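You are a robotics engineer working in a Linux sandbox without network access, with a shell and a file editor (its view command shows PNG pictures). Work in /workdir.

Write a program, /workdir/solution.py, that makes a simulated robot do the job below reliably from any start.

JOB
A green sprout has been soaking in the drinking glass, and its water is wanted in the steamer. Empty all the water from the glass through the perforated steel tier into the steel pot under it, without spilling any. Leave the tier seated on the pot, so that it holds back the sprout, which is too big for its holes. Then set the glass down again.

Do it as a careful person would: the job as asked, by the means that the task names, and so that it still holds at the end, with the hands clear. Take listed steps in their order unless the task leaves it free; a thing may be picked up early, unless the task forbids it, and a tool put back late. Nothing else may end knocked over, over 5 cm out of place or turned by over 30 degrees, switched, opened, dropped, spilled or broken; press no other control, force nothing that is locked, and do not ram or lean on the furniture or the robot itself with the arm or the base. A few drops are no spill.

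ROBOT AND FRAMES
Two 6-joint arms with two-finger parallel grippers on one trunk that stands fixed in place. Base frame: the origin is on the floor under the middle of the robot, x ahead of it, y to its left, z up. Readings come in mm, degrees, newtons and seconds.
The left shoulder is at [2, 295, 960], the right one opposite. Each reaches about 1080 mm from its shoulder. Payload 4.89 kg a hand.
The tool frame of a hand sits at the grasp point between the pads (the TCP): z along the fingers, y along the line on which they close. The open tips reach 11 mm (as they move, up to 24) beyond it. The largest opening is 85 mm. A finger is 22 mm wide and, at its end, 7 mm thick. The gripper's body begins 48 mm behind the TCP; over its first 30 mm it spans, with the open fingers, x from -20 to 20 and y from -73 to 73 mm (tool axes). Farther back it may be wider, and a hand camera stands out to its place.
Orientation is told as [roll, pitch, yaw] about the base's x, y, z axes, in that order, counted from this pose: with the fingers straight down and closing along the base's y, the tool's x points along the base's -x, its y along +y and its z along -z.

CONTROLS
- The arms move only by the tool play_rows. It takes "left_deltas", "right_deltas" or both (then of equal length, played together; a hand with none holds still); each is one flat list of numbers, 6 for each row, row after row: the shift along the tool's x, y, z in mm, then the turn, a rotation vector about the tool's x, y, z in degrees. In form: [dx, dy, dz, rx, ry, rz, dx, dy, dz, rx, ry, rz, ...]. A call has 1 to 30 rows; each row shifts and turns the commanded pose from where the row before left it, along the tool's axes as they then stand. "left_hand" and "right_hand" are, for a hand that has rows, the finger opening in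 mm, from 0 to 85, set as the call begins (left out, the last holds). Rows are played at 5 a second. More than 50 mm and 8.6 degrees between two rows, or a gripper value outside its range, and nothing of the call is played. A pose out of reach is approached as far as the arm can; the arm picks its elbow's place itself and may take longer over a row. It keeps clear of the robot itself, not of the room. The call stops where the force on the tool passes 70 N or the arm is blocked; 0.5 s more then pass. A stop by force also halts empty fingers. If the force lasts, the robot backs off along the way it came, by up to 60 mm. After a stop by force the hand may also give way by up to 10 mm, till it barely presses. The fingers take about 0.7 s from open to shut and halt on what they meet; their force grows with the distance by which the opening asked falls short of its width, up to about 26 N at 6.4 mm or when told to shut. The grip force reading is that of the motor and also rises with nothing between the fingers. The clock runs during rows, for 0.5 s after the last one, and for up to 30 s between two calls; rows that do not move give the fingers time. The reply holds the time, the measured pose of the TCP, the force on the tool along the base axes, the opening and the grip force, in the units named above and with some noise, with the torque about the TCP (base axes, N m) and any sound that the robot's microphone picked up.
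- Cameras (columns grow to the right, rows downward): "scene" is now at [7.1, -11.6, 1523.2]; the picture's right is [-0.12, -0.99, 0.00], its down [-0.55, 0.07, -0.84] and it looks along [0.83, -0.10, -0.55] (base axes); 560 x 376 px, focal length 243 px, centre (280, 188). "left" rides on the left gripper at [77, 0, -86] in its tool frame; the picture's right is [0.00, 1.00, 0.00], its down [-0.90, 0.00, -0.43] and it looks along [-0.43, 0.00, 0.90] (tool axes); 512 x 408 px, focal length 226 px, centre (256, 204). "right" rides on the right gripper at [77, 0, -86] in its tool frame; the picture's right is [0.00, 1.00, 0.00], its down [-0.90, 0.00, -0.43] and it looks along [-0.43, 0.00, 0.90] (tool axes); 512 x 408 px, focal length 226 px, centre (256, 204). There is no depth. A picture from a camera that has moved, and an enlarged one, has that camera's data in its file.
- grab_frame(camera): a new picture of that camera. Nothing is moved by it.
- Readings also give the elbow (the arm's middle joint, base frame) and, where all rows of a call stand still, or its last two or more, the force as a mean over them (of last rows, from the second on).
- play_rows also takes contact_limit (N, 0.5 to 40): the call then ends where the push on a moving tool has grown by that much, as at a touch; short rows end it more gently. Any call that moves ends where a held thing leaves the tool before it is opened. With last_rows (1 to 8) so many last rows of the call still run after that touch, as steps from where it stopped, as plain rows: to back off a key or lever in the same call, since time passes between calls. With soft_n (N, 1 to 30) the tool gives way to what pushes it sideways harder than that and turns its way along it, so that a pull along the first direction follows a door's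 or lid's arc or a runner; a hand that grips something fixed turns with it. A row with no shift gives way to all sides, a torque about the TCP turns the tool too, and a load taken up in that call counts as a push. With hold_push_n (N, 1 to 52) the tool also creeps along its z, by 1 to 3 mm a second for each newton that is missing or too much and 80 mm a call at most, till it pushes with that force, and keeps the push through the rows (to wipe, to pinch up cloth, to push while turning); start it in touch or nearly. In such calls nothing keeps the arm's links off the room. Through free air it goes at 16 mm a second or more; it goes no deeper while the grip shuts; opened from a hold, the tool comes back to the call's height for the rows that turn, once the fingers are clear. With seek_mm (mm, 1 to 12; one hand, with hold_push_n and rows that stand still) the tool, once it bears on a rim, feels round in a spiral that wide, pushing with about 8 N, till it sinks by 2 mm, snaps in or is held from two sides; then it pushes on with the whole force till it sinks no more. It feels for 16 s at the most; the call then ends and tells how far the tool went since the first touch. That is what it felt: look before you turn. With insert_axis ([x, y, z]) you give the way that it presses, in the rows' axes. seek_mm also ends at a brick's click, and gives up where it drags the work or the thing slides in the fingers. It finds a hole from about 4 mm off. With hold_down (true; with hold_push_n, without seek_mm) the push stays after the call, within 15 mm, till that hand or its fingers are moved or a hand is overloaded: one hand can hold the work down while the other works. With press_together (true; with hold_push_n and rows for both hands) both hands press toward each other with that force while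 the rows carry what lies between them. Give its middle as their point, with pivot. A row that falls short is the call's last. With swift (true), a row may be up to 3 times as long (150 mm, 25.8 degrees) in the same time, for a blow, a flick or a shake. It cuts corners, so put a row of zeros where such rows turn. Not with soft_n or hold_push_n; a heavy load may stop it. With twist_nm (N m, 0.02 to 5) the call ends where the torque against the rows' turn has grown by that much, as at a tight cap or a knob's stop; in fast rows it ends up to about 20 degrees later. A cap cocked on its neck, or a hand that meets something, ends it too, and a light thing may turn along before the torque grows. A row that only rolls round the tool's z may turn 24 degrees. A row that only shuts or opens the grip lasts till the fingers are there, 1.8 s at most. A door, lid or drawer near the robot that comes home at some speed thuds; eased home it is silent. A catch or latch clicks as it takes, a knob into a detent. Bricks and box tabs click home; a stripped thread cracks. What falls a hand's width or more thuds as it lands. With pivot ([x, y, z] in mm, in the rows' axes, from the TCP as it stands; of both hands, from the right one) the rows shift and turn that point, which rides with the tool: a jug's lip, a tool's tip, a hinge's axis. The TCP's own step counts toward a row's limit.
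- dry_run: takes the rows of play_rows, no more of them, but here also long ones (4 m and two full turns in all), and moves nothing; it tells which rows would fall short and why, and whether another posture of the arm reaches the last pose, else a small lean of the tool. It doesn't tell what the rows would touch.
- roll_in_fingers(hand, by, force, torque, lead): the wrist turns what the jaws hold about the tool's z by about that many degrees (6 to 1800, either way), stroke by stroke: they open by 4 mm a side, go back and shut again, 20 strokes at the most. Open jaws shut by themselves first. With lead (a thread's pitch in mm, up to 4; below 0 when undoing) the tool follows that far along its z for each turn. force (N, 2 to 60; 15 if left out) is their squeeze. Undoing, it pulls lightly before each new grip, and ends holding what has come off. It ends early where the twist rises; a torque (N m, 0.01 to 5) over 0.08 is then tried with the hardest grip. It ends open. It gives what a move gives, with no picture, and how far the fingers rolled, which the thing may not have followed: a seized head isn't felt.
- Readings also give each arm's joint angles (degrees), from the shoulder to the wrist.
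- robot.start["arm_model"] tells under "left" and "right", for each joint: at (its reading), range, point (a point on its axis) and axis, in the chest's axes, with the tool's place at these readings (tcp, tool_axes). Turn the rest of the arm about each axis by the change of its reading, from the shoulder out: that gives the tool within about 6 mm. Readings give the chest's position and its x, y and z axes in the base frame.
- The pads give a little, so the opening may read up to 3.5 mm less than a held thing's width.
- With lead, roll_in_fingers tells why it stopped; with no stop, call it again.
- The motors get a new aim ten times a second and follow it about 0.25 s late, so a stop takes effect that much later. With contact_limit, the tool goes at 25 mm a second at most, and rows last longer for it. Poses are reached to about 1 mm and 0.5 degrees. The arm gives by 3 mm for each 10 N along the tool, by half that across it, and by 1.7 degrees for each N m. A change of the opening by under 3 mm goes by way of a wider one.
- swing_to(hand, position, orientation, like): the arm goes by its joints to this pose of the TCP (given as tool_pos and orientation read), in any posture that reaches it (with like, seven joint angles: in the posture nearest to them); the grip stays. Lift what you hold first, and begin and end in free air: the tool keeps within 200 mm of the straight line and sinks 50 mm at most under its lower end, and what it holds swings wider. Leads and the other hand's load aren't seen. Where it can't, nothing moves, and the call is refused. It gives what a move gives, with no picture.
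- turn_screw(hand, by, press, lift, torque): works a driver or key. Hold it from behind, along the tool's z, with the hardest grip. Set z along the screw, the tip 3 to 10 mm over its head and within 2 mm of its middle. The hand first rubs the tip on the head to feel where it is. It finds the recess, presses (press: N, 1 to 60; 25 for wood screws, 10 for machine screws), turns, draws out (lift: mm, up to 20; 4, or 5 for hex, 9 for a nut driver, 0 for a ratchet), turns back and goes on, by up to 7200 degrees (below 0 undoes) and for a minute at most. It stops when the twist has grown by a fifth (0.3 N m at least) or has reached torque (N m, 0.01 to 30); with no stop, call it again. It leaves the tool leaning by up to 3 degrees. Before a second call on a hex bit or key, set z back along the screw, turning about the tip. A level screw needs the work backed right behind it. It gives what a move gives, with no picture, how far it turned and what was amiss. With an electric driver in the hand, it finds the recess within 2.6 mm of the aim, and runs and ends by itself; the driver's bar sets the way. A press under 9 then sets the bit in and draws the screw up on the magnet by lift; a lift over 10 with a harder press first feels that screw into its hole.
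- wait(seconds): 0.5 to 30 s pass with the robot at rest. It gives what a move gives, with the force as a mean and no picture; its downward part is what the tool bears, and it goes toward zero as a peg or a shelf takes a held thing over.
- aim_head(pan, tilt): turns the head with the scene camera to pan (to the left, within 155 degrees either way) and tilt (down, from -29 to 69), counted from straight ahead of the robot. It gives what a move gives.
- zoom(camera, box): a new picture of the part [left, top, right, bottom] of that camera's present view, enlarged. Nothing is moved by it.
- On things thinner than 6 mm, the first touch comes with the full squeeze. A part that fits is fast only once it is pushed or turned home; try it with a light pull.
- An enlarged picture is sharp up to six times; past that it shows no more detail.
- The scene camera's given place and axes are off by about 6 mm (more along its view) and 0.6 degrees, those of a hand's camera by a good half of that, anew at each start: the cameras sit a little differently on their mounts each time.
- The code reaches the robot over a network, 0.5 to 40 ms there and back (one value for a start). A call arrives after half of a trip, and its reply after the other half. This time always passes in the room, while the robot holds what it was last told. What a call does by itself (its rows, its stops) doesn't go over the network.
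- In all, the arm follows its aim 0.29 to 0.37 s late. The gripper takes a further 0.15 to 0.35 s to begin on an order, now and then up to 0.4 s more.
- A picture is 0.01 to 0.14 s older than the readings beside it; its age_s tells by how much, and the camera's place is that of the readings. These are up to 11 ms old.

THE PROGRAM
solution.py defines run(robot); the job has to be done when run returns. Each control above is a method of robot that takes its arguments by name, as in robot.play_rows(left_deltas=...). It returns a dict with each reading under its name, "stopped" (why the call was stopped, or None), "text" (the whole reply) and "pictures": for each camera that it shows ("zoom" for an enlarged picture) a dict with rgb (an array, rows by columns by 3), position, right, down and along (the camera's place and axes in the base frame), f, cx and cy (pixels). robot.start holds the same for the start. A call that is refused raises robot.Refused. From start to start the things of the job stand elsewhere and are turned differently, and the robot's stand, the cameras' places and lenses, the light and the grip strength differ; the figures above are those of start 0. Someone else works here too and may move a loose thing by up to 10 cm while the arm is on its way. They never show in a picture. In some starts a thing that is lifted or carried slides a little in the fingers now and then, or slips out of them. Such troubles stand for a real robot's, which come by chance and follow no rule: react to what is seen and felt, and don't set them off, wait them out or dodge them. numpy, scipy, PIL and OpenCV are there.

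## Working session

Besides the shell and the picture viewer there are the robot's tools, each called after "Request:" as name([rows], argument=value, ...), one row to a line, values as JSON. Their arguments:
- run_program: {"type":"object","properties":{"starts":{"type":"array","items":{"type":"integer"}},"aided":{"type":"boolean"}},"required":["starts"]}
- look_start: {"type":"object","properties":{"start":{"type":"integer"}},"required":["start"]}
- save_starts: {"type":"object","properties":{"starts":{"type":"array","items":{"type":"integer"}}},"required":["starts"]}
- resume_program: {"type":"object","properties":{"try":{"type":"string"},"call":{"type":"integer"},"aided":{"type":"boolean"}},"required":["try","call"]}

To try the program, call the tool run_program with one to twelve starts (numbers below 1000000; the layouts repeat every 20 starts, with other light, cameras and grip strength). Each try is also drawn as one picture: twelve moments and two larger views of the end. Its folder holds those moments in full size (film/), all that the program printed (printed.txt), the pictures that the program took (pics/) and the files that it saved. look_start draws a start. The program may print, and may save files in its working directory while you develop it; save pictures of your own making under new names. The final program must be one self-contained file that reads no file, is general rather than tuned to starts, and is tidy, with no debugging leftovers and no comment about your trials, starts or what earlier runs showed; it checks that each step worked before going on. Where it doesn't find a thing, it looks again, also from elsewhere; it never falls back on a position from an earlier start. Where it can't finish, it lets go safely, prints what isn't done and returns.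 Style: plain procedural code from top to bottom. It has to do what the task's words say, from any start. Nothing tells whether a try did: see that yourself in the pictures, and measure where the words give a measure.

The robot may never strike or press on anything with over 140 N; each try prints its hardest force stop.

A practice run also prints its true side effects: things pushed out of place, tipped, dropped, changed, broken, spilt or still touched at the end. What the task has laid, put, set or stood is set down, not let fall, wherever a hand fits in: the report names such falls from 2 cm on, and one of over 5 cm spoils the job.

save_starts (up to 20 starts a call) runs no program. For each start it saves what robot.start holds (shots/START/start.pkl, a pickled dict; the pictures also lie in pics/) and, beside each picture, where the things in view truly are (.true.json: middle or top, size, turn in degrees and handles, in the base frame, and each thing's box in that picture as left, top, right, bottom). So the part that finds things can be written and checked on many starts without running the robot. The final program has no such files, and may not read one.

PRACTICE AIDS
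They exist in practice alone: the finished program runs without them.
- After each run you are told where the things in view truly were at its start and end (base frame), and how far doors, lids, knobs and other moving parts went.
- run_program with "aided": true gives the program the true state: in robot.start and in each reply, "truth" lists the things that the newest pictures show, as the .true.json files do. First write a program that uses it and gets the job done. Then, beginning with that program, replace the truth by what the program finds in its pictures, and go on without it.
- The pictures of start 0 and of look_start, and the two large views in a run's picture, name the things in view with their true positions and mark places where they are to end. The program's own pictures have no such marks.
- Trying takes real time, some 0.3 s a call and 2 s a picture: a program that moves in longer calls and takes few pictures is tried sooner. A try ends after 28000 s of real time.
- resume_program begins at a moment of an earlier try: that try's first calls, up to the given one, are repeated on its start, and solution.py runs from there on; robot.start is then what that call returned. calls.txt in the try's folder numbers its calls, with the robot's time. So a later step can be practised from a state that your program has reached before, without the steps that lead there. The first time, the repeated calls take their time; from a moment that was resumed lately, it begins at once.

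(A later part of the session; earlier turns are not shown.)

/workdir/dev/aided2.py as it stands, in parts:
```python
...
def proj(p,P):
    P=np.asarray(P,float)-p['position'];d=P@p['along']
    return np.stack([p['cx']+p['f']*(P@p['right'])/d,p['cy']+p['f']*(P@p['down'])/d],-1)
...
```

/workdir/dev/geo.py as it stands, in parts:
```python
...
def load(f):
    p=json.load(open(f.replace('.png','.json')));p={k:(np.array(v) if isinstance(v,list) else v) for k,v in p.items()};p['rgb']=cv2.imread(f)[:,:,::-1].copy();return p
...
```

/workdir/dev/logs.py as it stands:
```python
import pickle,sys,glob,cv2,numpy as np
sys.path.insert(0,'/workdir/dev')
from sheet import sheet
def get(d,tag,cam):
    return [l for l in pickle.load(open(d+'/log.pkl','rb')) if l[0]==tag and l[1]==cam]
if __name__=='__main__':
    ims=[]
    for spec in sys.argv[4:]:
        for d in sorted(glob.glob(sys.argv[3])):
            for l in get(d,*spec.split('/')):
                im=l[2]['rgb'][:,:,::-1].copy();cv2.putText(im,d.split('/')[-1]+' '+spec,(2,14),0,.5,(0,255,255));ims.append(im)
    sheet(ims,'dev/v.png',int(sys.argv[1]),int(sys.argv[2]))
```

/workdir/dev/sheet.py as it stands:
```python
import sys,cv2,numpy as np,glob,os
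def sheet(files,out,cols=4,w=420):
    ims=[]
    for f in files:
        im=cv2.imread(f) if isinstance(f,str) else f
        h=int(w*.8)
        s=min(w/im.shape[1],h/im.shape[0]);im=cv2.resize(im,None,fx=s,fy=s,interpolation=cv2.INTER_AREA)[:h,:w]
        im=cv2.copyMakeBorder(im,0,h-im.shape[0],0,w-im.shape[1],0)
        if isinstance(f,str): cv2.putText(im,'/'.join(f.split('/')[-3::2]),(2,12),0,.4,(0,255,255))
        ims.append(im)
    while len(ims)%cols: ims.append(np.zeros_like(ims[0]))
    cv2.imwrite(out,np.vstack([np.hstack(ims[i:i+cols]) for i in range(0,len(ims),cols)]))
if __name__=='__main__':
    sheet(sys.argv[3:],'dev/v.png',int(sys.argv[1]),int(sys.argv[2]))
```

View /workdir/dev/v.png

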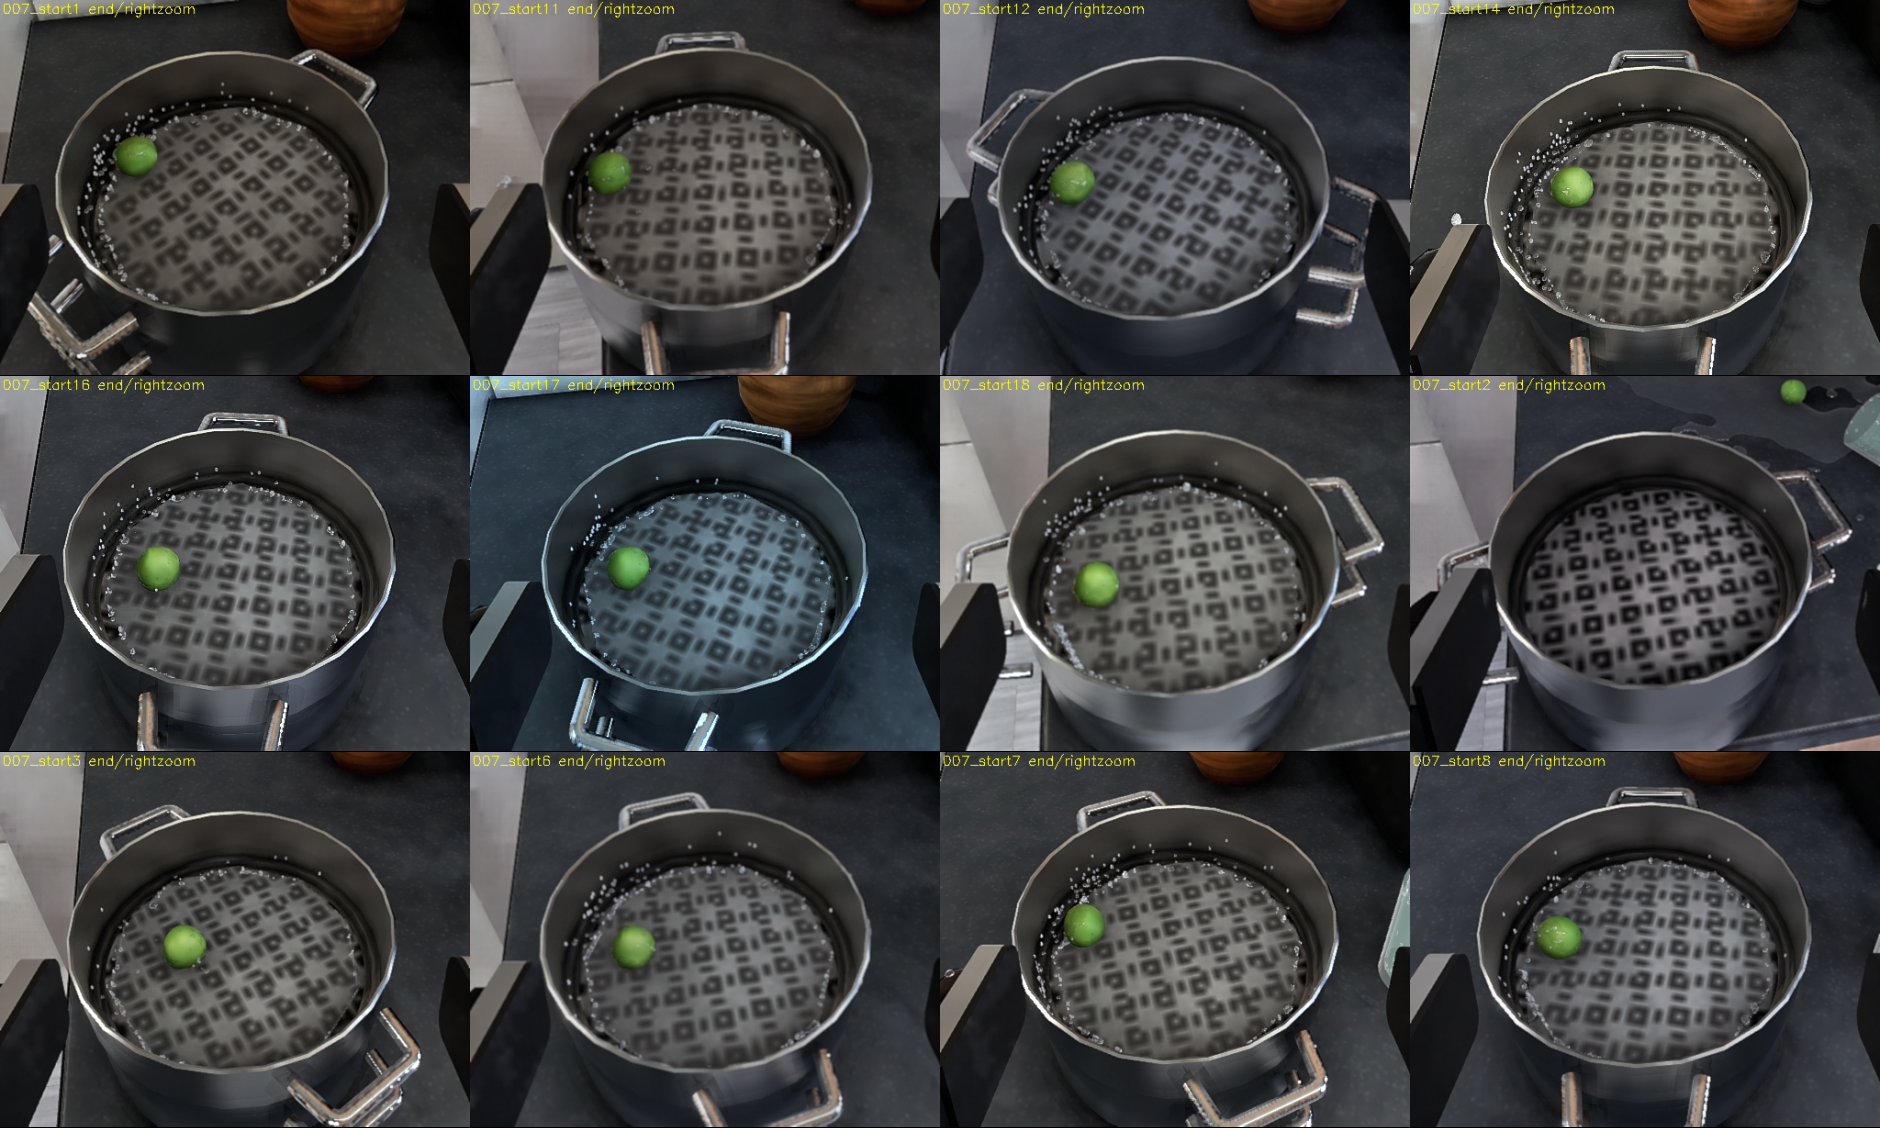

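Request:
resume_program(try="runs/007_start2", call=12, aided=true)

```text
start 2: the program ran to its end; ended at 33 s after 10 calls; force stops 0; side effects: spilled 30 ml or g; spilled 30 ml, and the words allow no drop; something was spilt; picture: runs/008_start2/film.png
truly, at the start (base frame, mm): glass middle [940.0, -148.0, 965.0], turned -135.0 degrees; steamer pot middle [657.0, 46.0, 955.0], turned 143.0 degrees; lower steamer tier middle [657.0, 46.0, 1019.0], turned 143.0 degrees
truly, at the end (base frame, mm): glass middle [951.0, -158.0, 965.0], turned -130.0 degrees; steamer pot middle [657.0, 46.0, 955.0], turned 143.0 degrees; lower steamer tier middle [657.0, 46.0, 1019.0], turned 143.0 degrees; pan drawer middle [844.0, 8.0, 768.0], slid to 0.0 (shut 0.0, open 390.0)
truly, parts that move: left fryer dial turns from 0 (shut) to 210 (open) degrees: 0 at the start, 0 to 0 on the way, 0 at the end; left fryer drawer slides from 0 (shut) to 210 (open) mm: 0 at the start, 0 to 0 on the way, 0 at the end; pan drawer slides from 0 (shut) to 390 (open) mm: 0 at the start, 0 to 0 on the way, 0 at the end; baking drawer slides from 0 (shut) to 390 (open) mm: 0 at the start, 0 to 0 on the way, 0 at the end; right fryer drawer slides from 0 (shut) to 210 (open) mm: 0 at the start, 0 to 0 on the way, 0 at the end; twin fryer wall switch turns from -9 (shut) to 9 (open) degrees: 9 at the start, 9 to 9 on the way, 9 at the end; red cooker switch turns from -9 (shut) to 9 (open) degrees: 9 at the start, 9 to 9 on the way, 9 at the end
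STOP stopped in row 11 (right hand): the held thing left the tool; the comm
shut/right 22.4 [947.3, -142.2, 972.2] Fz 0.2 op 63.8 24.3 | g ([940.0, -148.0, 965.0], 0, [-8.0, -0.0, -9.0]) s ([657.0, 46.0, 1019.0], 143.0)  
lift/right 23.9 [947.5, -143.0, 991.4] Fz -3.2 op 63.8 23.4 | g ([940.0, -149.0, 984.0], 0, [-8.0, -0.0, -9.0]) s ([657.0, 46.0, 1019.0], 143.0)  
high/right 27.4 [948.0, -141.6, 1138.4] Fz -0.1 op 57.9 0.1 | g ([951.0, -158.0, 965.0], 0, [-174.0, 15.0, 4.0]) s ([657.0, 46.0, 1019.0], 143.0)  ['heard: thud', 'stopped in row 11 (right hand): the held thing left the tool; the commanded pose is now the measured one']
over/right 32.9 [674.7, 5.6, 1135.4] Fz 0.2 op 57.9 0.0 | g ([951.0, -158.0, 965.0], 0, [-162.0, 304.0, 117.0]) s ([657.0, 46.0, 1019.0], 143.0)  

real 102.0502827167511
```

```bash
cd /workdir; python3 dev/logs.py 5 380 'runs/007_start1[12678]' stow/scenezoom survey/right near/right over/scenezoom released/right
```

```text
(no output)
```

View /workdir/dev/v.png

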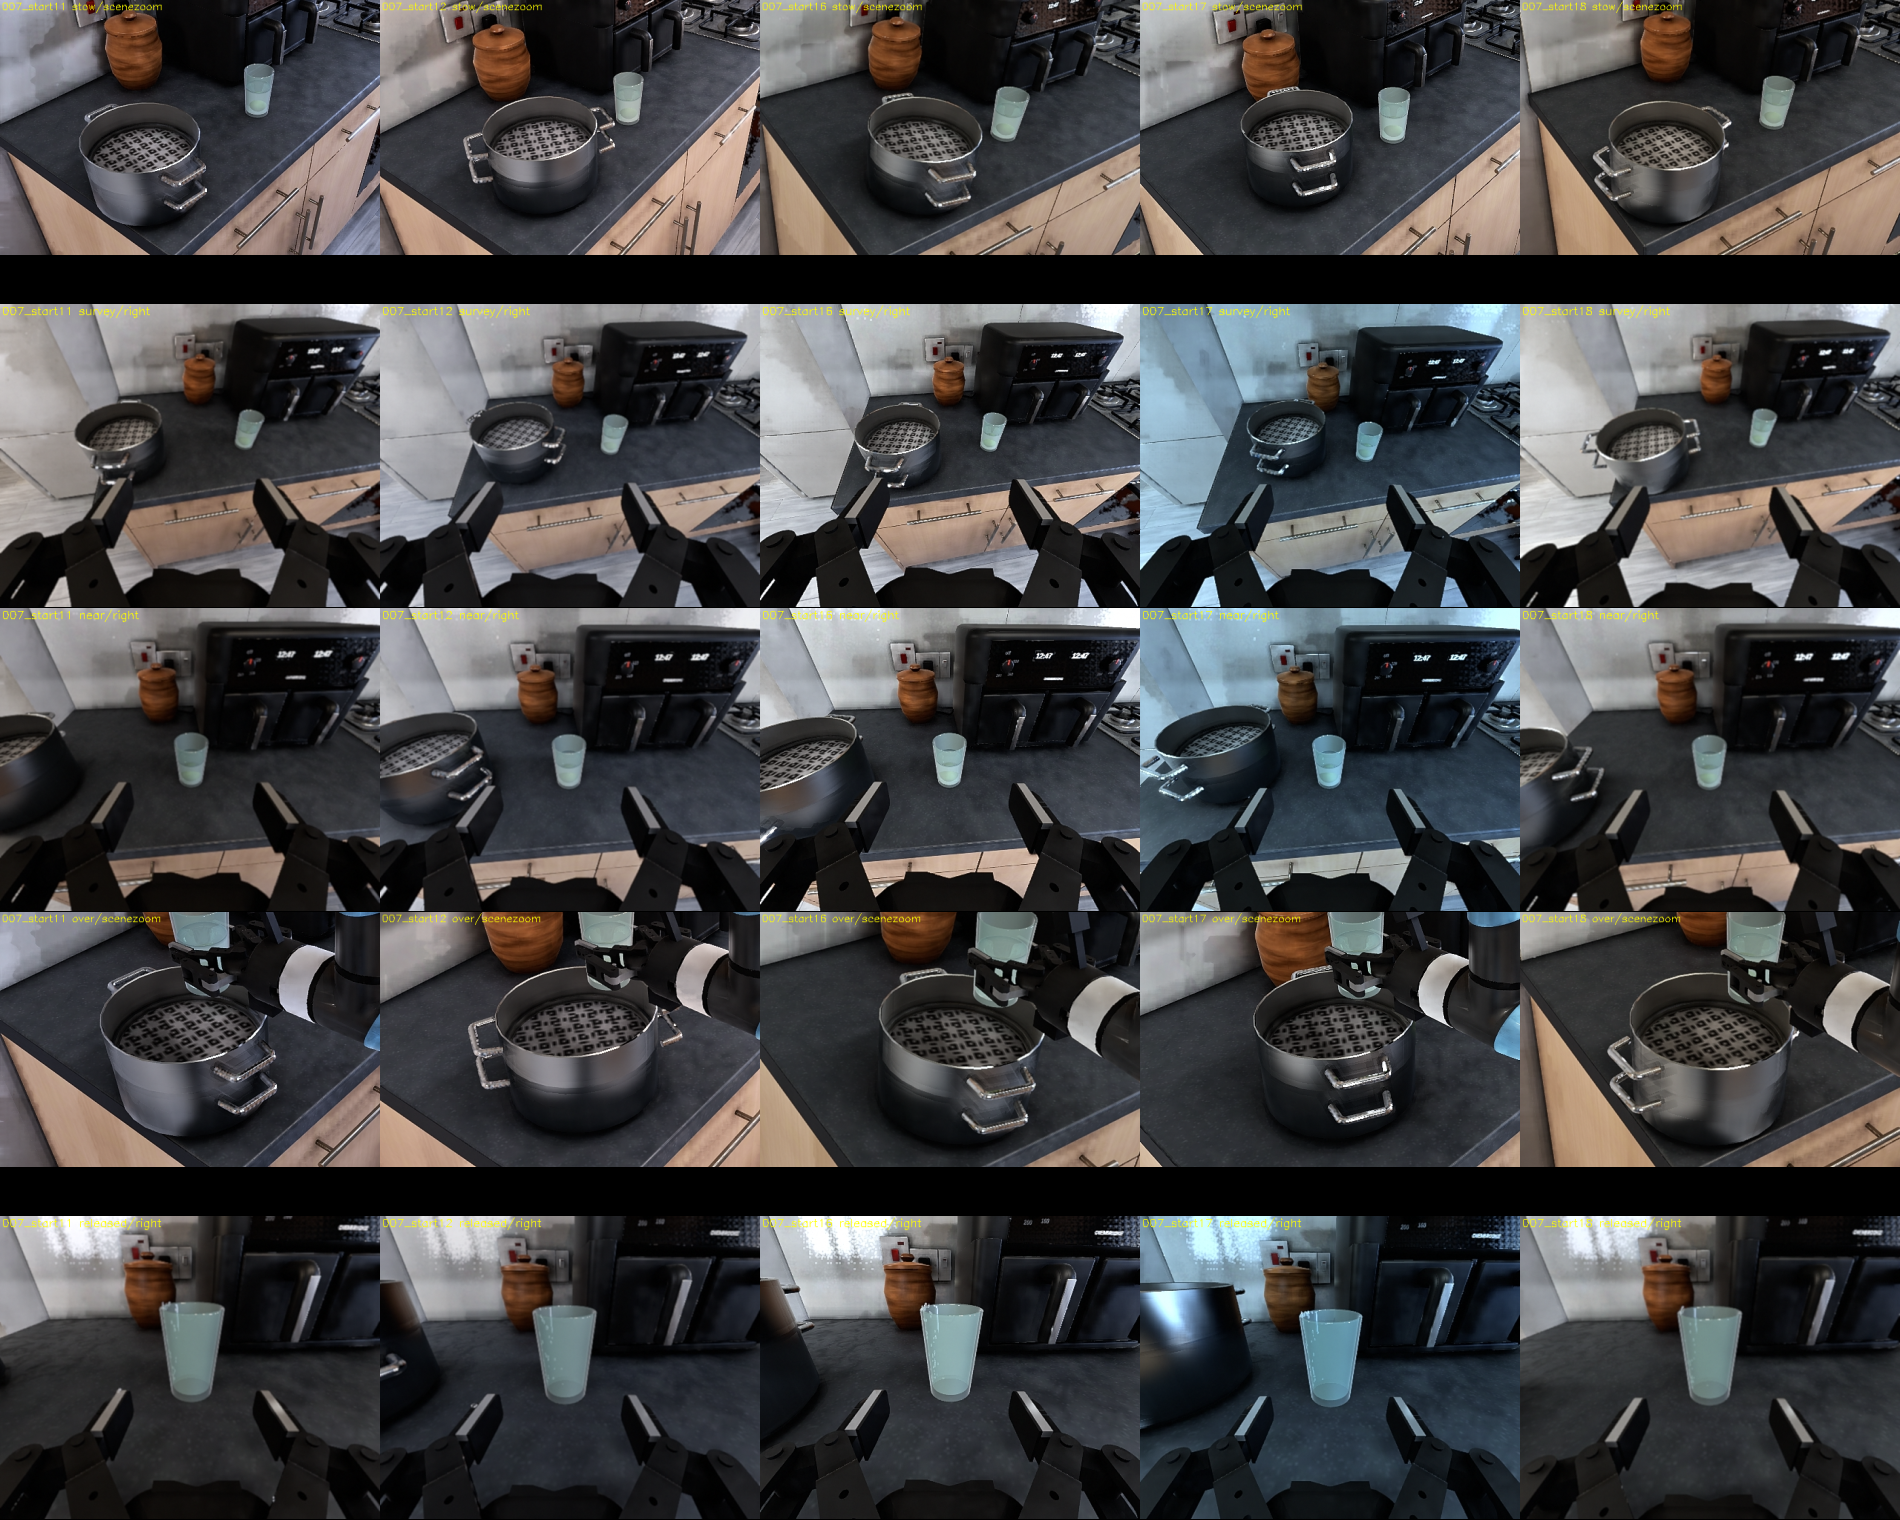

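Request:
save_starts(starts=[20,21,22,23,24,25,26,27,28,29,30,31,32,33,34,35,36,37,38,39])

```text
shots/20: start.pkl, pics/000_scene.true.json, pics/000_right.true.json, pics/000_left.true.json
shots/21: start.pkl, pics/000_scene.true.json, pics/000_right.true.json, pics/000_left.true.json
shots/22: start.pkl, pics/000_scene.true.json, pics/000_right.true.json, pics/000_left.true.json
shots/23: start.pkl, pics/000_scene.true.json, pics/000_right.true.json, pics/000_left.true.json
shots/24: start.pkl, pics/000_scene.true.json, pics/000_right.true.json, pics/000_left.true.json
shots/25: start.pkl, pics/000_scene.true.json, pics/000_right.true.json, pics/000_left.true.json
shots/26: start.pkl, pics/000_scene.true.json, pics/000_right.true.json, pics/000_left.true.json
shots/27: start.pkl, pics/000_scene.true.json, pics/000_right.true.json, pics/000_left.true.json
shots/28: start.pkl, pics/000_scene.true.json, pics/000_right.true.json, pics/000_left.true.json
shots/29: start.pkl, pics/000_scene.true.json, pics/000_right.true.json, pics/000_left.true.json
shots/30: start.pkl, pics/000_scene.true.json, pics/000_right.true.json, pics/000_left.true.json
shots/31: start.pkl, pics/000_scene.true.json, pics/000_right.true.json, pics/000_left.true.json
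shots/32: start.pkl, pics/000_scene.true.json, pics/000_right.true.json, pics/000_left.true.json
shots/33: start.pkl, pics/000_scene.true.json, pics/000_right.true.json, pics/000_left.true.json
shots/34: start.pkl, pics/000_scene.true.json, pics/000_right.true.json, pics/000_left.true.json
shots/35: start.pkl, pics/000_scene.true.json, pics/000_right.true.json, pics/000_left.true.json
shots/36: start.pkl, pics/000_scene.true.json, pics/000_right.true.json, pics/000_left.true.json
shots/37: start.pkl, pics/000_scene.true.json, pics/000_right.true.json, pics/000_left.true.json
shots/38: start.pkl, pics/000_scene.true.json, pics/000_right.true.json, pics/000_left.true.json
shots/39: start.pkl, pics/000_scene.true.json, pics/000_right.true.json, pics/000_left.true.json
```

```bash
cd /workdir; cat > dev/feat.py <<'E'
import sys;sys.path.insert(0,'dev')
from logs import *
def balanced(rgb):
    im=cv2.GaussianBlur(rgb.astype(np.float32),(0,0),0.8)
    px=im[::3,::3].reshape(-1,3);px=px[(px.min(1)>30)&(px.max(1)<240)]
    ch=np.log(px/px[:,1:2]);c=np.median(ch,0)
    for _ in range(3):
        c=ch[np.linalg.norm(ch-c,axis=1)<0.12].mean(0)
    return im/np.exp(c).astype(np.float32),c
def green(im):
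    r,g,b=im[...,0],im[...,1],im[...,2]
    return (g-0.6*r-0.4*b)/(g+40)
if __name__=='__main__':
    ims=[]
    for d in ['runs/007_start17','runs/007_start12','runs/007_start2']:
        for tag,cam in [('stow','scene'),('stow','scenezoom'),('survey','right'),('pre','right'),('shut','right'),('over','right')]:
            l=get(d,tag,cam)[0];im,c=balanced(l[2]['rgb']);print(d,tag,c.round(2))
            ims.append(cv2.applyColorMap(np.clip(green(im)*1000+100,0,255).astype('u1'),cv2.COLORMAP_TURBO))
    sheet(ims,'dev/v.png',6,320)
E
python3 dev/feat.py | awk '{print $3,$4,$5,$6,$7}' | tr '\n' ' '
```

```text
[-0.01 0. 0.04]   [-0.05 0. 0.06]   [-0.22 0. 0.12]   [-0.28 0. 0.18]   [-0.26 0. 0.13]   [-0.21 0. 0.1 ]  [0.04 0. 0.03]   [0.01 0. 0.07]   [-0.01 0. 0.05]   [-0.06 0. 0.11]   [-0.06 0. 0.07]   [-0. 0. 0.02]   [-0.03 0. 0.08]   [-0.04 0. 0.1 ]  [0.01 0. 0.05]   [-0.03 0. 0.1 ]  [-0.03 0. 0.08]   [0.02 0. 0.03]   
```

View /workdir/dev/v.png

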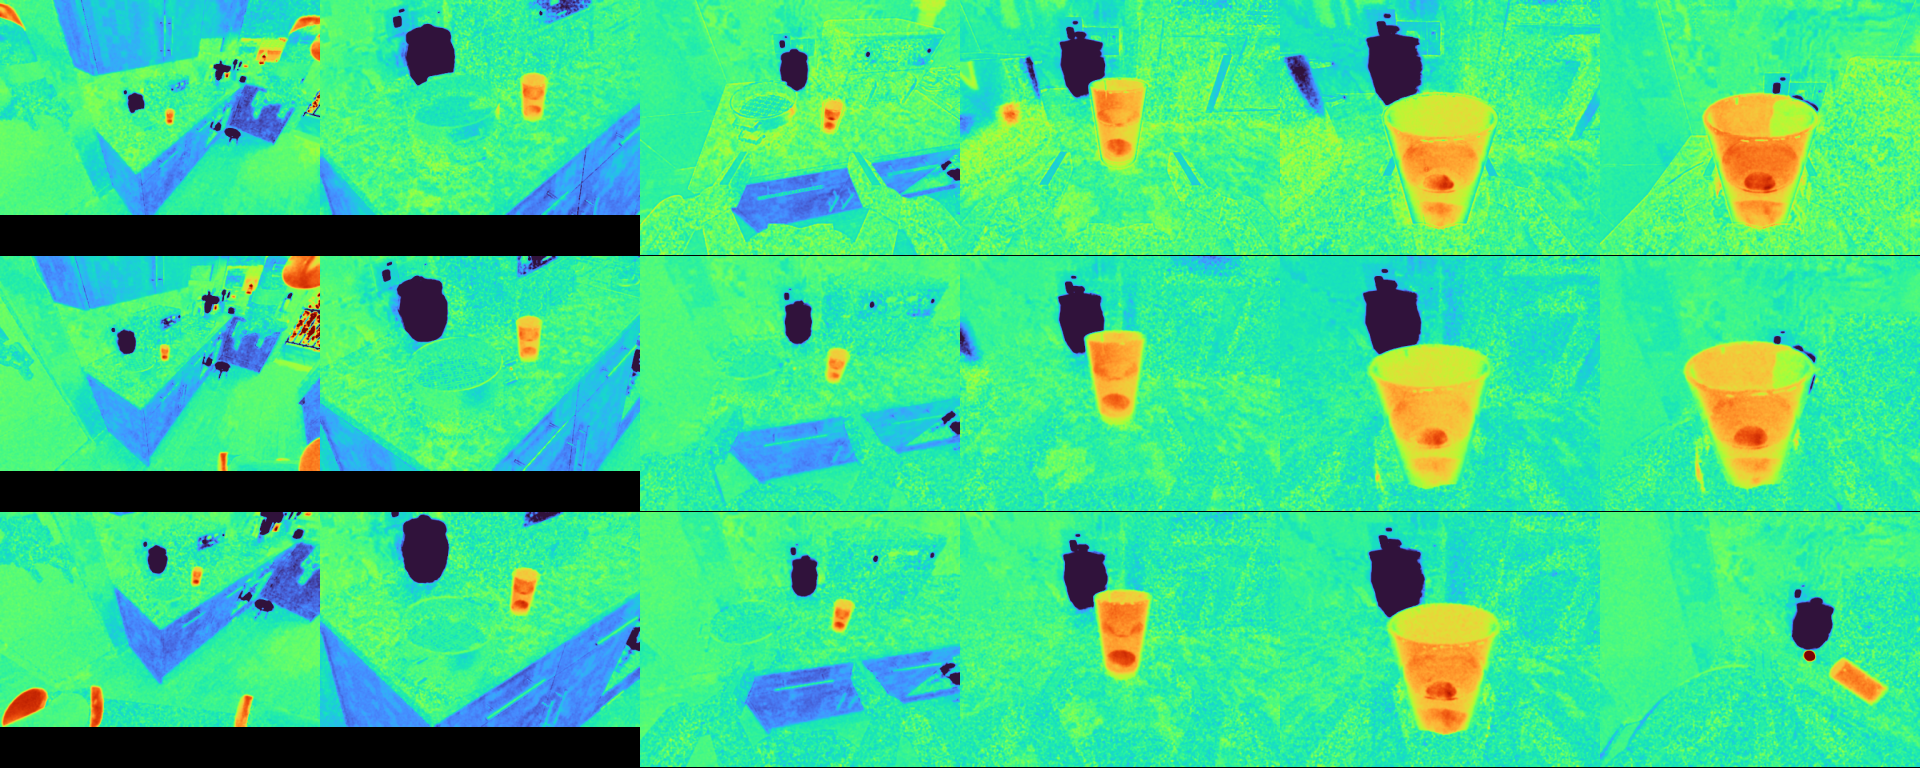

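```bash
cd /workdir; cat > dev/vision.py <<'E'
import cv2
import numpy as np
from scipy.ndimage import map_coordinates
from scipy.optimize import least_squares
from scipy.spatial.transform import Rotation

UP = np.array([0.0, 0.0, 1.0])

# Sizes of the things, in mm.
GLASS_HEIGHT, GLASS_TOP_R, GLASS_FOOT_R = 110.0, 34.5, 27.0
RIM_HEIGHT, RIM_R = 136.0, 101.5            # the tier's rim, over the worktop
PLATE_DEPTH, PLATE_R = 52.0, 80.0           # the perforated plate, under the rim
HANDLE_OUT, HANDLE_HALF, HANDLE_DEPTHS = 139.0, 35.0, (13.0, 66.0)


# ---------------------------------------------------------------- geometry

def unit(v):
    return v / np.linalg.norm(v, axis=-1, keepdims=True)


def heading(degrees):
    """Level unit vector(s) at an azimuth."""
    a = np.radians(degrees)
    return np.stack([np.cos(a), np.sin(a), np.zeros_like(a)], -1)


def turn(rotvec_degrees):
    return Rotation.from_rotvec(rotvec_degrees, degrees=True).as_matrix()


def project(pic, points):
    rel = points - pic["position"]
    depth = np.maximum(rel @ pic["along"], 1.0)
    return np.stack([pic["cx"] + pic["f"] * (rel @ pic["right"]) / depth,
                     pic["cy"] + pic["f"] * (rel @ pic["down"]) / depth], -1)


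def pixels_per_mm(pic, point):
    return pic["f"] / max((point - pic["position"]) @ pic["along"], 1.0)


def sample(image, uv):
    return map_coordinates(image, [uv[..., 1] - 0.5, uv[..., 0] - 0.5], order=1, mode="nearest")


def in_view(pic, uv):
    height, width = pic["rgb"].shape[:2]
    return (uv[..., 0] > 2) & (uv[..., 0] < width - 2) & (uv[..., 1] > 2) & (uv[..., 1] < height - 2)


# ---------------------------------------------------------------- pictures

def with_features(pic):
    """Adds maps of log brightness and of the glass's and the sprout's greens, free of colour cast."""
    rgb = cv2.GaussianBlur(pic["rgb"].astype(np.float32), (0, 0), 0.7)
    px = rgb[::3, ::3].reshape(-1, 3) + 1.0
    low, high = np.percentile(px[:, 1], [40, 97])
    px = px[(px[:, 1] >= low) & (px[:, 1] <= high)]
    chroma = np.log(px / px[:, 1:2])
    cast = np.median(chroma, 0)
    for _ in range(3):
        off = np.linalg.norm(chroma - cast, axis=1)
        cast = chroma[off <= max(0.12, np.percentile(off, 10))].mean(0)
    r, g, b = np.moveaxis(rgb / np.exp(cast).astype(np.float32), -1, 0)
    green = np.minimum(g - 0.6 * r - 0.4 * b, 3 * (g - b) + 0.2 * g) / (g + 40)
    return dict(pic, light=np.log((r + g + b) / 3 + 20), green=green,
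                leaf=np.minimum(g - r, 0.5 * (g - b)) / (g + 40))


def fit_outline(pic, guess, spread, outline, place, edge_strength, reaches):
    """Pulls a model's outline onto edges; gives the parameters and the share of it that found one."""
    x = np.array(guess, float)
    for reach in reaches:
        local, normal = outline(x)
        uv = project(pic, place(x, local))
        steps = np.arange(-reach, reach + 0.01, 0.25)
        strength = edge_strength(uv[:, None] + normal[:, None] * steps[:, None], normal[:, None])
        target = uv + normal * steps[(strength * (1 - 0.3 * (steps / reach) ** 2)).argmax(1), None]
        weight = np.clip(strength.max(1), 0, 1) * in_view(pic, target)

        def miss(y):
            return ((project(pic, place(y, local)) - target) * normal).sum(1)

        x = least_squares(lambda y: np.r_[weight * miss(y), (y - guess) / spread], x,
                          loss="cauchy", f_scale=max(0.7, reach / 5)).x
    return x, float(np.mean((weight > 0.4) & (np.abs(miss(x)) < 0.5 * reach)))


# ---------------------------------------------------------------- the glass

def glass_points():
    ring = heading(np.arange(0, 360, 7.5))
    return np.vstack([ring * GLASS_FOOT_R, ring * GLASS_TOP_R + UP * GLASS_HEIGHT])


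def place_glass(x, local):
    """x holds the middle of the glass and its lean about the base's x and y."""
    return x[:3] + (local - UP * GLASS_HEIGHT / 2) @ turn([x[3], x[4], 0.0]).T


def glass_mask(pic, x):
    uv = project(pic, place_glass(x, glass_points()))
    mask = np.zeros(pic["green"].shape, np.uint8)
    cv2.fillConvexPoly(mask, cv2.convexHull(np.clip(uv - 0.5, -4000, 4000).round().astype(np.int32)), 1)
    return mask > 0


def fit_glass(pic, guess, spread, reach_mm):
    """Fits the glass's silhouette; gives its parameters and the share of the silhouette confirmed."""
    scale = pixels_per_mm(pic, guess[:3])
    band = max(1.5, 2.5 * scale)
    green = np.clip(cv2.GaussianBlur(pic["green"], (0, 0), max(0.5, 0.6 * scale)), 0, 0.06) / 0.05

    def outline(x):
        points = glass_points()
        uv = project(pic, place_glass(x, points))
        hull = cv2.convexHull(uv.astype(np.float32), returnPoints=False)[:, 0]
        hull = np.r_[hull, hull[0]]
        edges = np.diff(uv[hull], axis=0)
        run = np.r_[0, np.cumsum(np.linalg.norm(edges, axis=1))]
        at = np.linspace(0, run[-1], 120, endpoint=False)
        along = unit(edges[np.searchsorted(run, at, side="right") - 1])
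        local = np.stack([np.interp(at, run, points[hull, k]) for k in range(3)], -1)
        return local, np.stack([along[:, 1], -along[:, 0]], -1)

    def edge_strength(uv, normal):
        tint = sample(green, uv - 2 * band * normal) - sample(green, uv + band * normal)
        step = np.abs(sample(pic["light"], uv - normal) - sample(pic["light"], uv + normal))
        sharp = sample(green, uv - 0.5 * band * normal) - sample(green, uv + 0.5 * band * normal)
        return np.clip(tint, 0, 0.8) * (0.5 + np.clip(sharp, 0, 1) + 2 * step)

    reaches = [max(3.0, mm * scale) for mm in (reach_mm, reach_mm, reach_mm / 2, 3, 2.5)]
    return fit_outline(pic, guess, np.array(spread, float), outline, place_glass, edge_strength, reaches)


def find_glass(pic, worktop=None):
    """The middle of the foot of the glass that stands upright within reach, or None."""
    tinted = (cv2.GaussianBlur(pic["green"], (0, 0), 0.8) > 0.035).astype(np.uint8)
    tinted = cv2.morphologyEx(tinted, cv2.MORPH_OPEN, np.ones((3, 3), np.uint8))
    count, labels, stats, centres = cv2.connectedComponentsWithStats(tinted)
    best, best_score = None, 0.62
    for k in 1 + np.argsort(-stats[1:, cv2.CC_STAT_AREA])[:20]:
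        area = stats[k, cv2.CC_STAT_AREA]
        if area < 60:
            break
        ray = (pic["along"] + pic["right"] * (centres[k, 0] - pic["cx"]) / pic["f"]
               + pic["down"] * (centres[k, 1] - pic["cy"]) / pic["f"])
        depth = pic["f"] * np.sqrt(8000.0 / area)
        for _ in range(2):
            x = np.r_[pic["position"] + ray * depth, 0, 0]
            depth *= np.sqrt(max(glass_mask(pic, x).sum(), 1) / area)
        if worktop is not None and ray[2] < -0.1:
            depth = (worktop + GLASS_HEIGHT / 2 - pic["position"][2]) / ray[2]
        middle = pic["position"] + ray * depth
        if not (300 < middle[0] < 1500 and abs(middle[1]) < 800 and 550 < middle[2] < 1200):
            continue
        x, confirmed = fit_glass(pic, np.r_[middle, 0, 0], [60, 60, 60, 0.001, 0.001], 14)
        mask, blob = glass_mask(pic, x), labels == k
        score = 0.5 * confirmed + 0.5 * (mask & blob).sum() / (mask | blob).sum()
        foot = x[:3] - UP * GLASS_HEIGHT / 2
        if score > best_score and (worktop is None or abs(foot[2] - worktop) < 45):
            best, best_score = foot, score
    DEBUG['g']=best_score
    return best


# ---------------------------------------------------------------- the steamer

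def through_opening(pic, rim, points):
    """How far from the rim's middle the lines of sight to these points cross the rim's plane."""
    eye = pic["position"]
    crossing = eye + (points - eye) * ((rim[2] - eye[2]) / (points[..., 2:] - eye[2]))
    return np.linalg.norm(crossing - rim, axis=-1)


def plate_contrast(pic, rim):
    """Strength of the pattern of holes on the visible part of the plate."""
    points = rim - UP * PLATE_DEPTH + (heading(np.arange(0, 360, 5.0))[:, None]
                                       * np.arange(10, PLATE_R - 8, 4.0)[:, None]).reshape(-1, 3)
    uv = project(pic, points[through_opening(pic, rim, points) < RIM_R - 10])
    uv = uv[in_view(pic, uv)]
    if len(uv) < 40:
        return 0.0
    smooth = cv2.GaussianBlur(pic["light"], (0, 0), max(1.5, 8 * pixels_per_mm(pic, rim)))
    return float(np.median(np.abs(sample(pic["light"] - smooth, uv))))


def find_steamer(pic, near, span, height_spread):
    """The middle of the tier's rim within span of near: a circle with a perforated plate under it."""
    cell = 2.5
    offsets = np.arange(-span - 115, span + 115.1, cell)
    grid = near + np.stack(np.meshgrid(offsets, offsets, [0.0], indexing="ij"), -1)[:, :, 0]
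    uv = project(pic, grid)
    light = cv2.GaussianBlur(pic["light"], (0, 0), max(0.3, 1.2 * pixels_per_mm(pic, near)))
    gx, gy = np.gradient(sample(light, uv))
    edge = (gx + 1j * gy) ** 2 / (gx ** 2 + gy ** 2 + 0.03 ** 2) * in_view(pic, uv)
    around = np.arange(-45, 46) * cell
    around = around[:, None] + 1j * around + 1e-6
    ring = np.exp(-0.5 * ((np.abs(around) - RIM_R) / 3.0) ** 2)
    kernel = ring / ring.sum() * (around / np.abs(around)) ** 2
    votes = sum(cv2.filter2D(part(edge).astype(np.float32), -1, part(kernel).astype(np.float32),
                             borderType=cv2.BORDER_CONSTANT) for part in (np.real, np.imag))
    votes[np.linalg.norm(grid - near, axis=-1) > span] = 0
    peaks = np.argwhere((votes == cv2.dilate(votes, np.ones((9, 9)))) & (votes > 0.12))

    def outline(x):
        local = heading(np.arange(0, 360, 3.0)) * RIM_R
        along = unit(project(pic, x + local + 0.01 * np.cross(UP, local)) - project(pic, x + local))
        return local, np.stack([along[:, 1], -along[:, 0]], -1)

    best, best_score = None, 0.0
    DEBUG['s']=[]
    for i, j in sorted(peaks, key=lambda at: -votes[at[0], at[1]])[:6]:
        scale = pixels_per_mm(pic, grid[i, j])
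        gap = max(1.5, 2.2 * scale)

        def edge_strength(at, normal):
            sides = [sample(pic["light"], at + s * gap * normal) for s in (-1, 1)]
            middle = sample(pic["light"], at)
            return (middle - 0.75 * np.maximum(*sides) - 0.25 * np.minimum(*sides)) / 0.2

        rim, confirmed = fit_outline(pic, grid[i, j], np.array([30, 30, height_spread]), outline, np.add,
                                     edge_strength, [max(2.5, mm * scale) for mm in (6, 5, 3, 3)])
        holes = plate_contrast(pic, rim)
        score = confirmed + votes[i, j] + min(holes, 0.15) * 3
        DEBUG['s'].append(np.round([confirmed,votes[i,j],holes,score],2))
        if confirmed > 0.45 and holes > 0.04 and score > best_score:
            best, best_score = rim, score
    return best


def handle_points(yaw):
    """Points along the four wire handles, from the middle of the rim."""
    wire = ([(out, s * HANDLE_HALF) for out in np.arange(108, HANDLE_OUT - 4, 5.0) for s in (-1, 1)]
            + [(HANDLE_OUT, y) for y in np.arange(-HANDLE_HALF + 5, HANDLE_HALF - 4, 5.0)])
    return np.array([s * out * heading(yaw) + y * heading(yaw + 90.0) - UP * depth
                     for out, y in wire for s in (-1, 1) for depth in HANDLE_DEPTHS])


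def find_handles(pic, rim):
    """The azimuth of the line through the handles, which glint, or None."""
    scale = pixels_per_mm(pic, rim)
    size = 2 * int(8 * scale + 1) + 1
    glint = cv2.morphologyEx(pic["light"], cv2.MORPH_TOPHAT, np.ones((size, size), np.uint8))
    glint = cv2.GaussianBlur(np.minimum(glint, 0.6), (0, 0), max(0.5, 2 * scale))
    yaws, scores = np.arange(0, 180, 2.0), []
    for yaw in yaws:
        points = rim + handle_points(yaw)
        sight = points[:, None] + unit(pic["position"] - points)[:, None] * np.arange(0, 300, 5.0)[:, None] - rim
        hidden = ((np.linalg.norm(sight[..., :2], axis=-1) < RIM_R + 2) & (sight[..., 2] < 2)).any(1)
        uv = project(pic, points[~hidden])
        scores.append(sample(glint, uv[in_view(pic, uv)]).sum() / (len(uv) + 10))
    scores = np.array(scores)
    yaw = yaws[scores.argmax()]
    rival = scores[np.abs((yaws - yaw + 90) % 180 - 90) > 45].max()
    DEBUG['h']=(round(scores.max(),2),round(rival,2))
    return yaw if scores.max() > 1.25 * rival else None
DEBUG={}
E
cat > dev/tv.py <<'E'
import sys,time;sys.path.insert(0,'dev')
from vision import *
from logs import *
np.set_printoptions(precision=1,suppress=True,linewidth=220)
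def tr(t,n):
    for x in t:
        if x['name']==n: return x
runs=sorted(glob.glob('runs/00[67]*'))
L={d:pickle.load(open(d+'/log.pkl','rb')) for d in runs}
def each(spec):
    for d in runs:
        for l in L[d]:
            if l[0]+'/'+l[1]==spec: yield d,l,L[d][0][3]
def stats(name,E,bad,extra=''):
    E=np.array(E);print(name,'n',len(E),'mean',E.mean(0),'sd',E.std(0),'max',np.abs(E).max(0),'missed',bad,extra)
if __name__=='__main__':
  if 'g' in sys.argv[1]:
    for spec in ['start/scene','stow/scene','stow/scenezoom','survey/right','near/right','pre/right','released/right','end/scenezoom']:
        E=[];bad=[];sc=[];t0=time.time()
        for d,l,t00 in each(spec):
            pic=with_features(l[2]);g=find_glass(pic,None if 'scene' in l[1] and l[0]!='end' else 910)
            t=tr(l[3],'glass') or tr(t00,'glass')
            if g is None: bad.append(d[-7:]);continue
            e=g+UP*55-t['centre'];ray=unit(np.array(t['centre'])-pic['position']);lat=unit(np.cross(UP,ray))
            E.append([e@ray,e@lat,e@np.cross(ray,lat),e[2]]);sc.append(DEBUG['g'])
        stats(spec,E,bad,'score %.2f t %.2f'%(min(sc),(time.time()-t0)/16))
  if 's' in sys.argv[1]:
    for spec in ['start/scene','stow/scene','stow/scenezoom','survey/right','high/scenezoom','over/scenezoom','end/right','end/scenezoom']:
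        E=[];bad=[];sc=[];t0=time.time();H=[];riv=[]
        for d,l,t00 in each(spec):
            t=tr(t00,'lower steamer tier');c=np.array(t['centre'])+[0,0,27]
            pic=with_features(l[2]);full=l[1]=='scene'
            s=find_steamer(pic,np.array([750,0,1046.+np.random.uniform(-15,15)]) if full else c+[30,-40,5],500 if full else 150,10)
            if s is None: bad.append((d[-7:],DEBUG['s'][:1]));continue
            o=sorted(DEBUG['s'],key=lambda a:-a[3]);sc.append(o[0]);riv+=[a for a in o[1:]]
            y=None if full else find_handles(pic,s)
            if not full: H.append(DEBUG['h'][0]/DEBUG['h'][1])
            E.append(list(s-c)+[0 if y is None else (y-t['yaw']+90)%180-90])
        stats(spec,E,bad,'t %.2f'%((time.time()-t0)/16));print('   min',(np.min(sc,0)*100),'rival',np.max(riv,0)*100 if riv else '','handle ratio',np.sort(H)[:3])
E
python3 dev/tv.py gs
```

```text
start/scene n 16 mean [-29.3  -1.9   5.3  19.7] sd [13.9  6.1  7.4 10.8] max [52.4 11.  18.1 40. ] missed [] score 0.63 t 0.12
stow/scene n 15 mean [-29.7  -2.1   5.2  19.8] sd [13.3  6.4  7.5 10.6] max [55.9 11.4 18.  41.5] missed ['_start4'] score 0.89 t 0.10
stow/scenezoom n 15 mean [-22.4  -2.2   3.9  14.9] sd [6.6 6.4 7.7 7.7] max [32.9 11.1 16.3 27.5] missed ['_start4'] score 0.86 t 0.12
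survey/right n 16 mean [-22.9   0.4   1.2  14.7] sd [7.2 3.  3.5 5.8] max [39.   6.5  9.3 24.2] missed [] score 0.90 t 0.12
near/right n 16 mean [-12.9   0.    0.9   9.4] sd [4.2 2.8 3.  4.2] max [22.2  5.6  7.1 16.1] missed [] score 0.88 t 0.20
pre/right n 16 mean [-5.3 -0.2  0.5  3. ] sd [3.5 2.4 2.6 3.3] max [12.3  5.   6.6  8. ] missed [] score 0.83 t 0.22
released/right n 15 mean [-6.6 -0.   0.6  3.4] sd [3.1 2.5 2.8 3.4] max [12.9  4.9  6.8  8.4] missed ['_start2'] score 0.88 t 0.14
end/scenezoom n 6 mean [-22.1  -4.    1.1  12.3] sd [7.2 5.  7.1 5.7] max [32.6  9.3 14.1 18. ] missed ['_start4', '_start1', 'start11', 'start12', 'start16', 'start17', 'start18', '_start2', '_start3', '_start6'] score 0.76 t 0.32
start/scene n 16 mean [-10.7  -4.2  11.9   0. ] sd [10.7  5.8  8.9  0. ] max [26.1 13.7 25.5  0. ] missed [] t 0.54
   min [ 63.  29.   8. 137.] rival [ 85.  53.  23. 163.] handle ratio []
stow/scene n 16 mean [-13.9  -4.   14.    0. ] sd [5.2 5.8 7.4 0. ] max [22.7 13.8 24.7  0. ] missed [] t 0.51
   min [ 62.  38.   9. 134.] rival [ 91.  58.  19. 165.] handle ratio []
stow/scenezoom n 16 mean [-16.6  -4.3  15.9  -0.5] sd [5.4 6.1 7.4 1. ] max [26.2 13.4 26.5  2. ] missed [] t 1.08
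   min [ 86.  49.  23. 183.] rival [ 48.  60.  27. 139.] handle ratio [2.6 3.8 4. ]
survey/right n 16 mean [-6.9 -8.  10.4 -0.1] sd [2.8 3.4 4.9 1.1] max [11.1 15.4 19.4  2. ] missed [] t 1.00
   min [ 58.  58.  11. 161.] rival [ 63.  46.  22. 143.] handle ratio [1.8 2.1 3.5]
high/scenezoom n 16 mean [-17.2  -4.2  16.3  -0.4] sd [5.3 6.2 7.6 1.4] max [26.9 13.3 27.1  3. ] missed [] t 1.19
   min [ 89.  46.  28. 185.] rival [ 45.  57.  31. 139.] handle ratio [2.5 3.  3.4]
over/scenezoom n 16 mean [-17.4  -4.4  16.4  -0.2] sd [5.1 6.1 7.8 1.3] max [25.1 13.4 25.9  3. ] missed [] t 1.13
   min [ 57.  40.  26. 144.] rival [ 50.  53.  32. 134.] handle ratio [1.6 2.2 2.3]
end/right n 15 mean [-4.7 -3.3 10.2 -0.4] sd [2.6 2.5 4.  0.8] max [ 9.4  8.6 16.   2. ] missed [('_start5', [array([0.4, 0.7, 0.1, 1.5])])] t 0.98
   min [ 72.  59.  11. 176.] rival [ 32.  54.  18. 118.] handle ratio [2.  2.1 2.1]
end/scenezoom n 16 mean [-16.6  -4.3  15.9  -0.4] sd [5.4 6.1 7.4 1.1] max [26.9 13.4 26.5  2. ] missed [] t 1.09
   min [ 80.  51.  14. 184.] rival [ 38.  56.  21. 118.] handle ratio [2.7 3.8 4. ]
```

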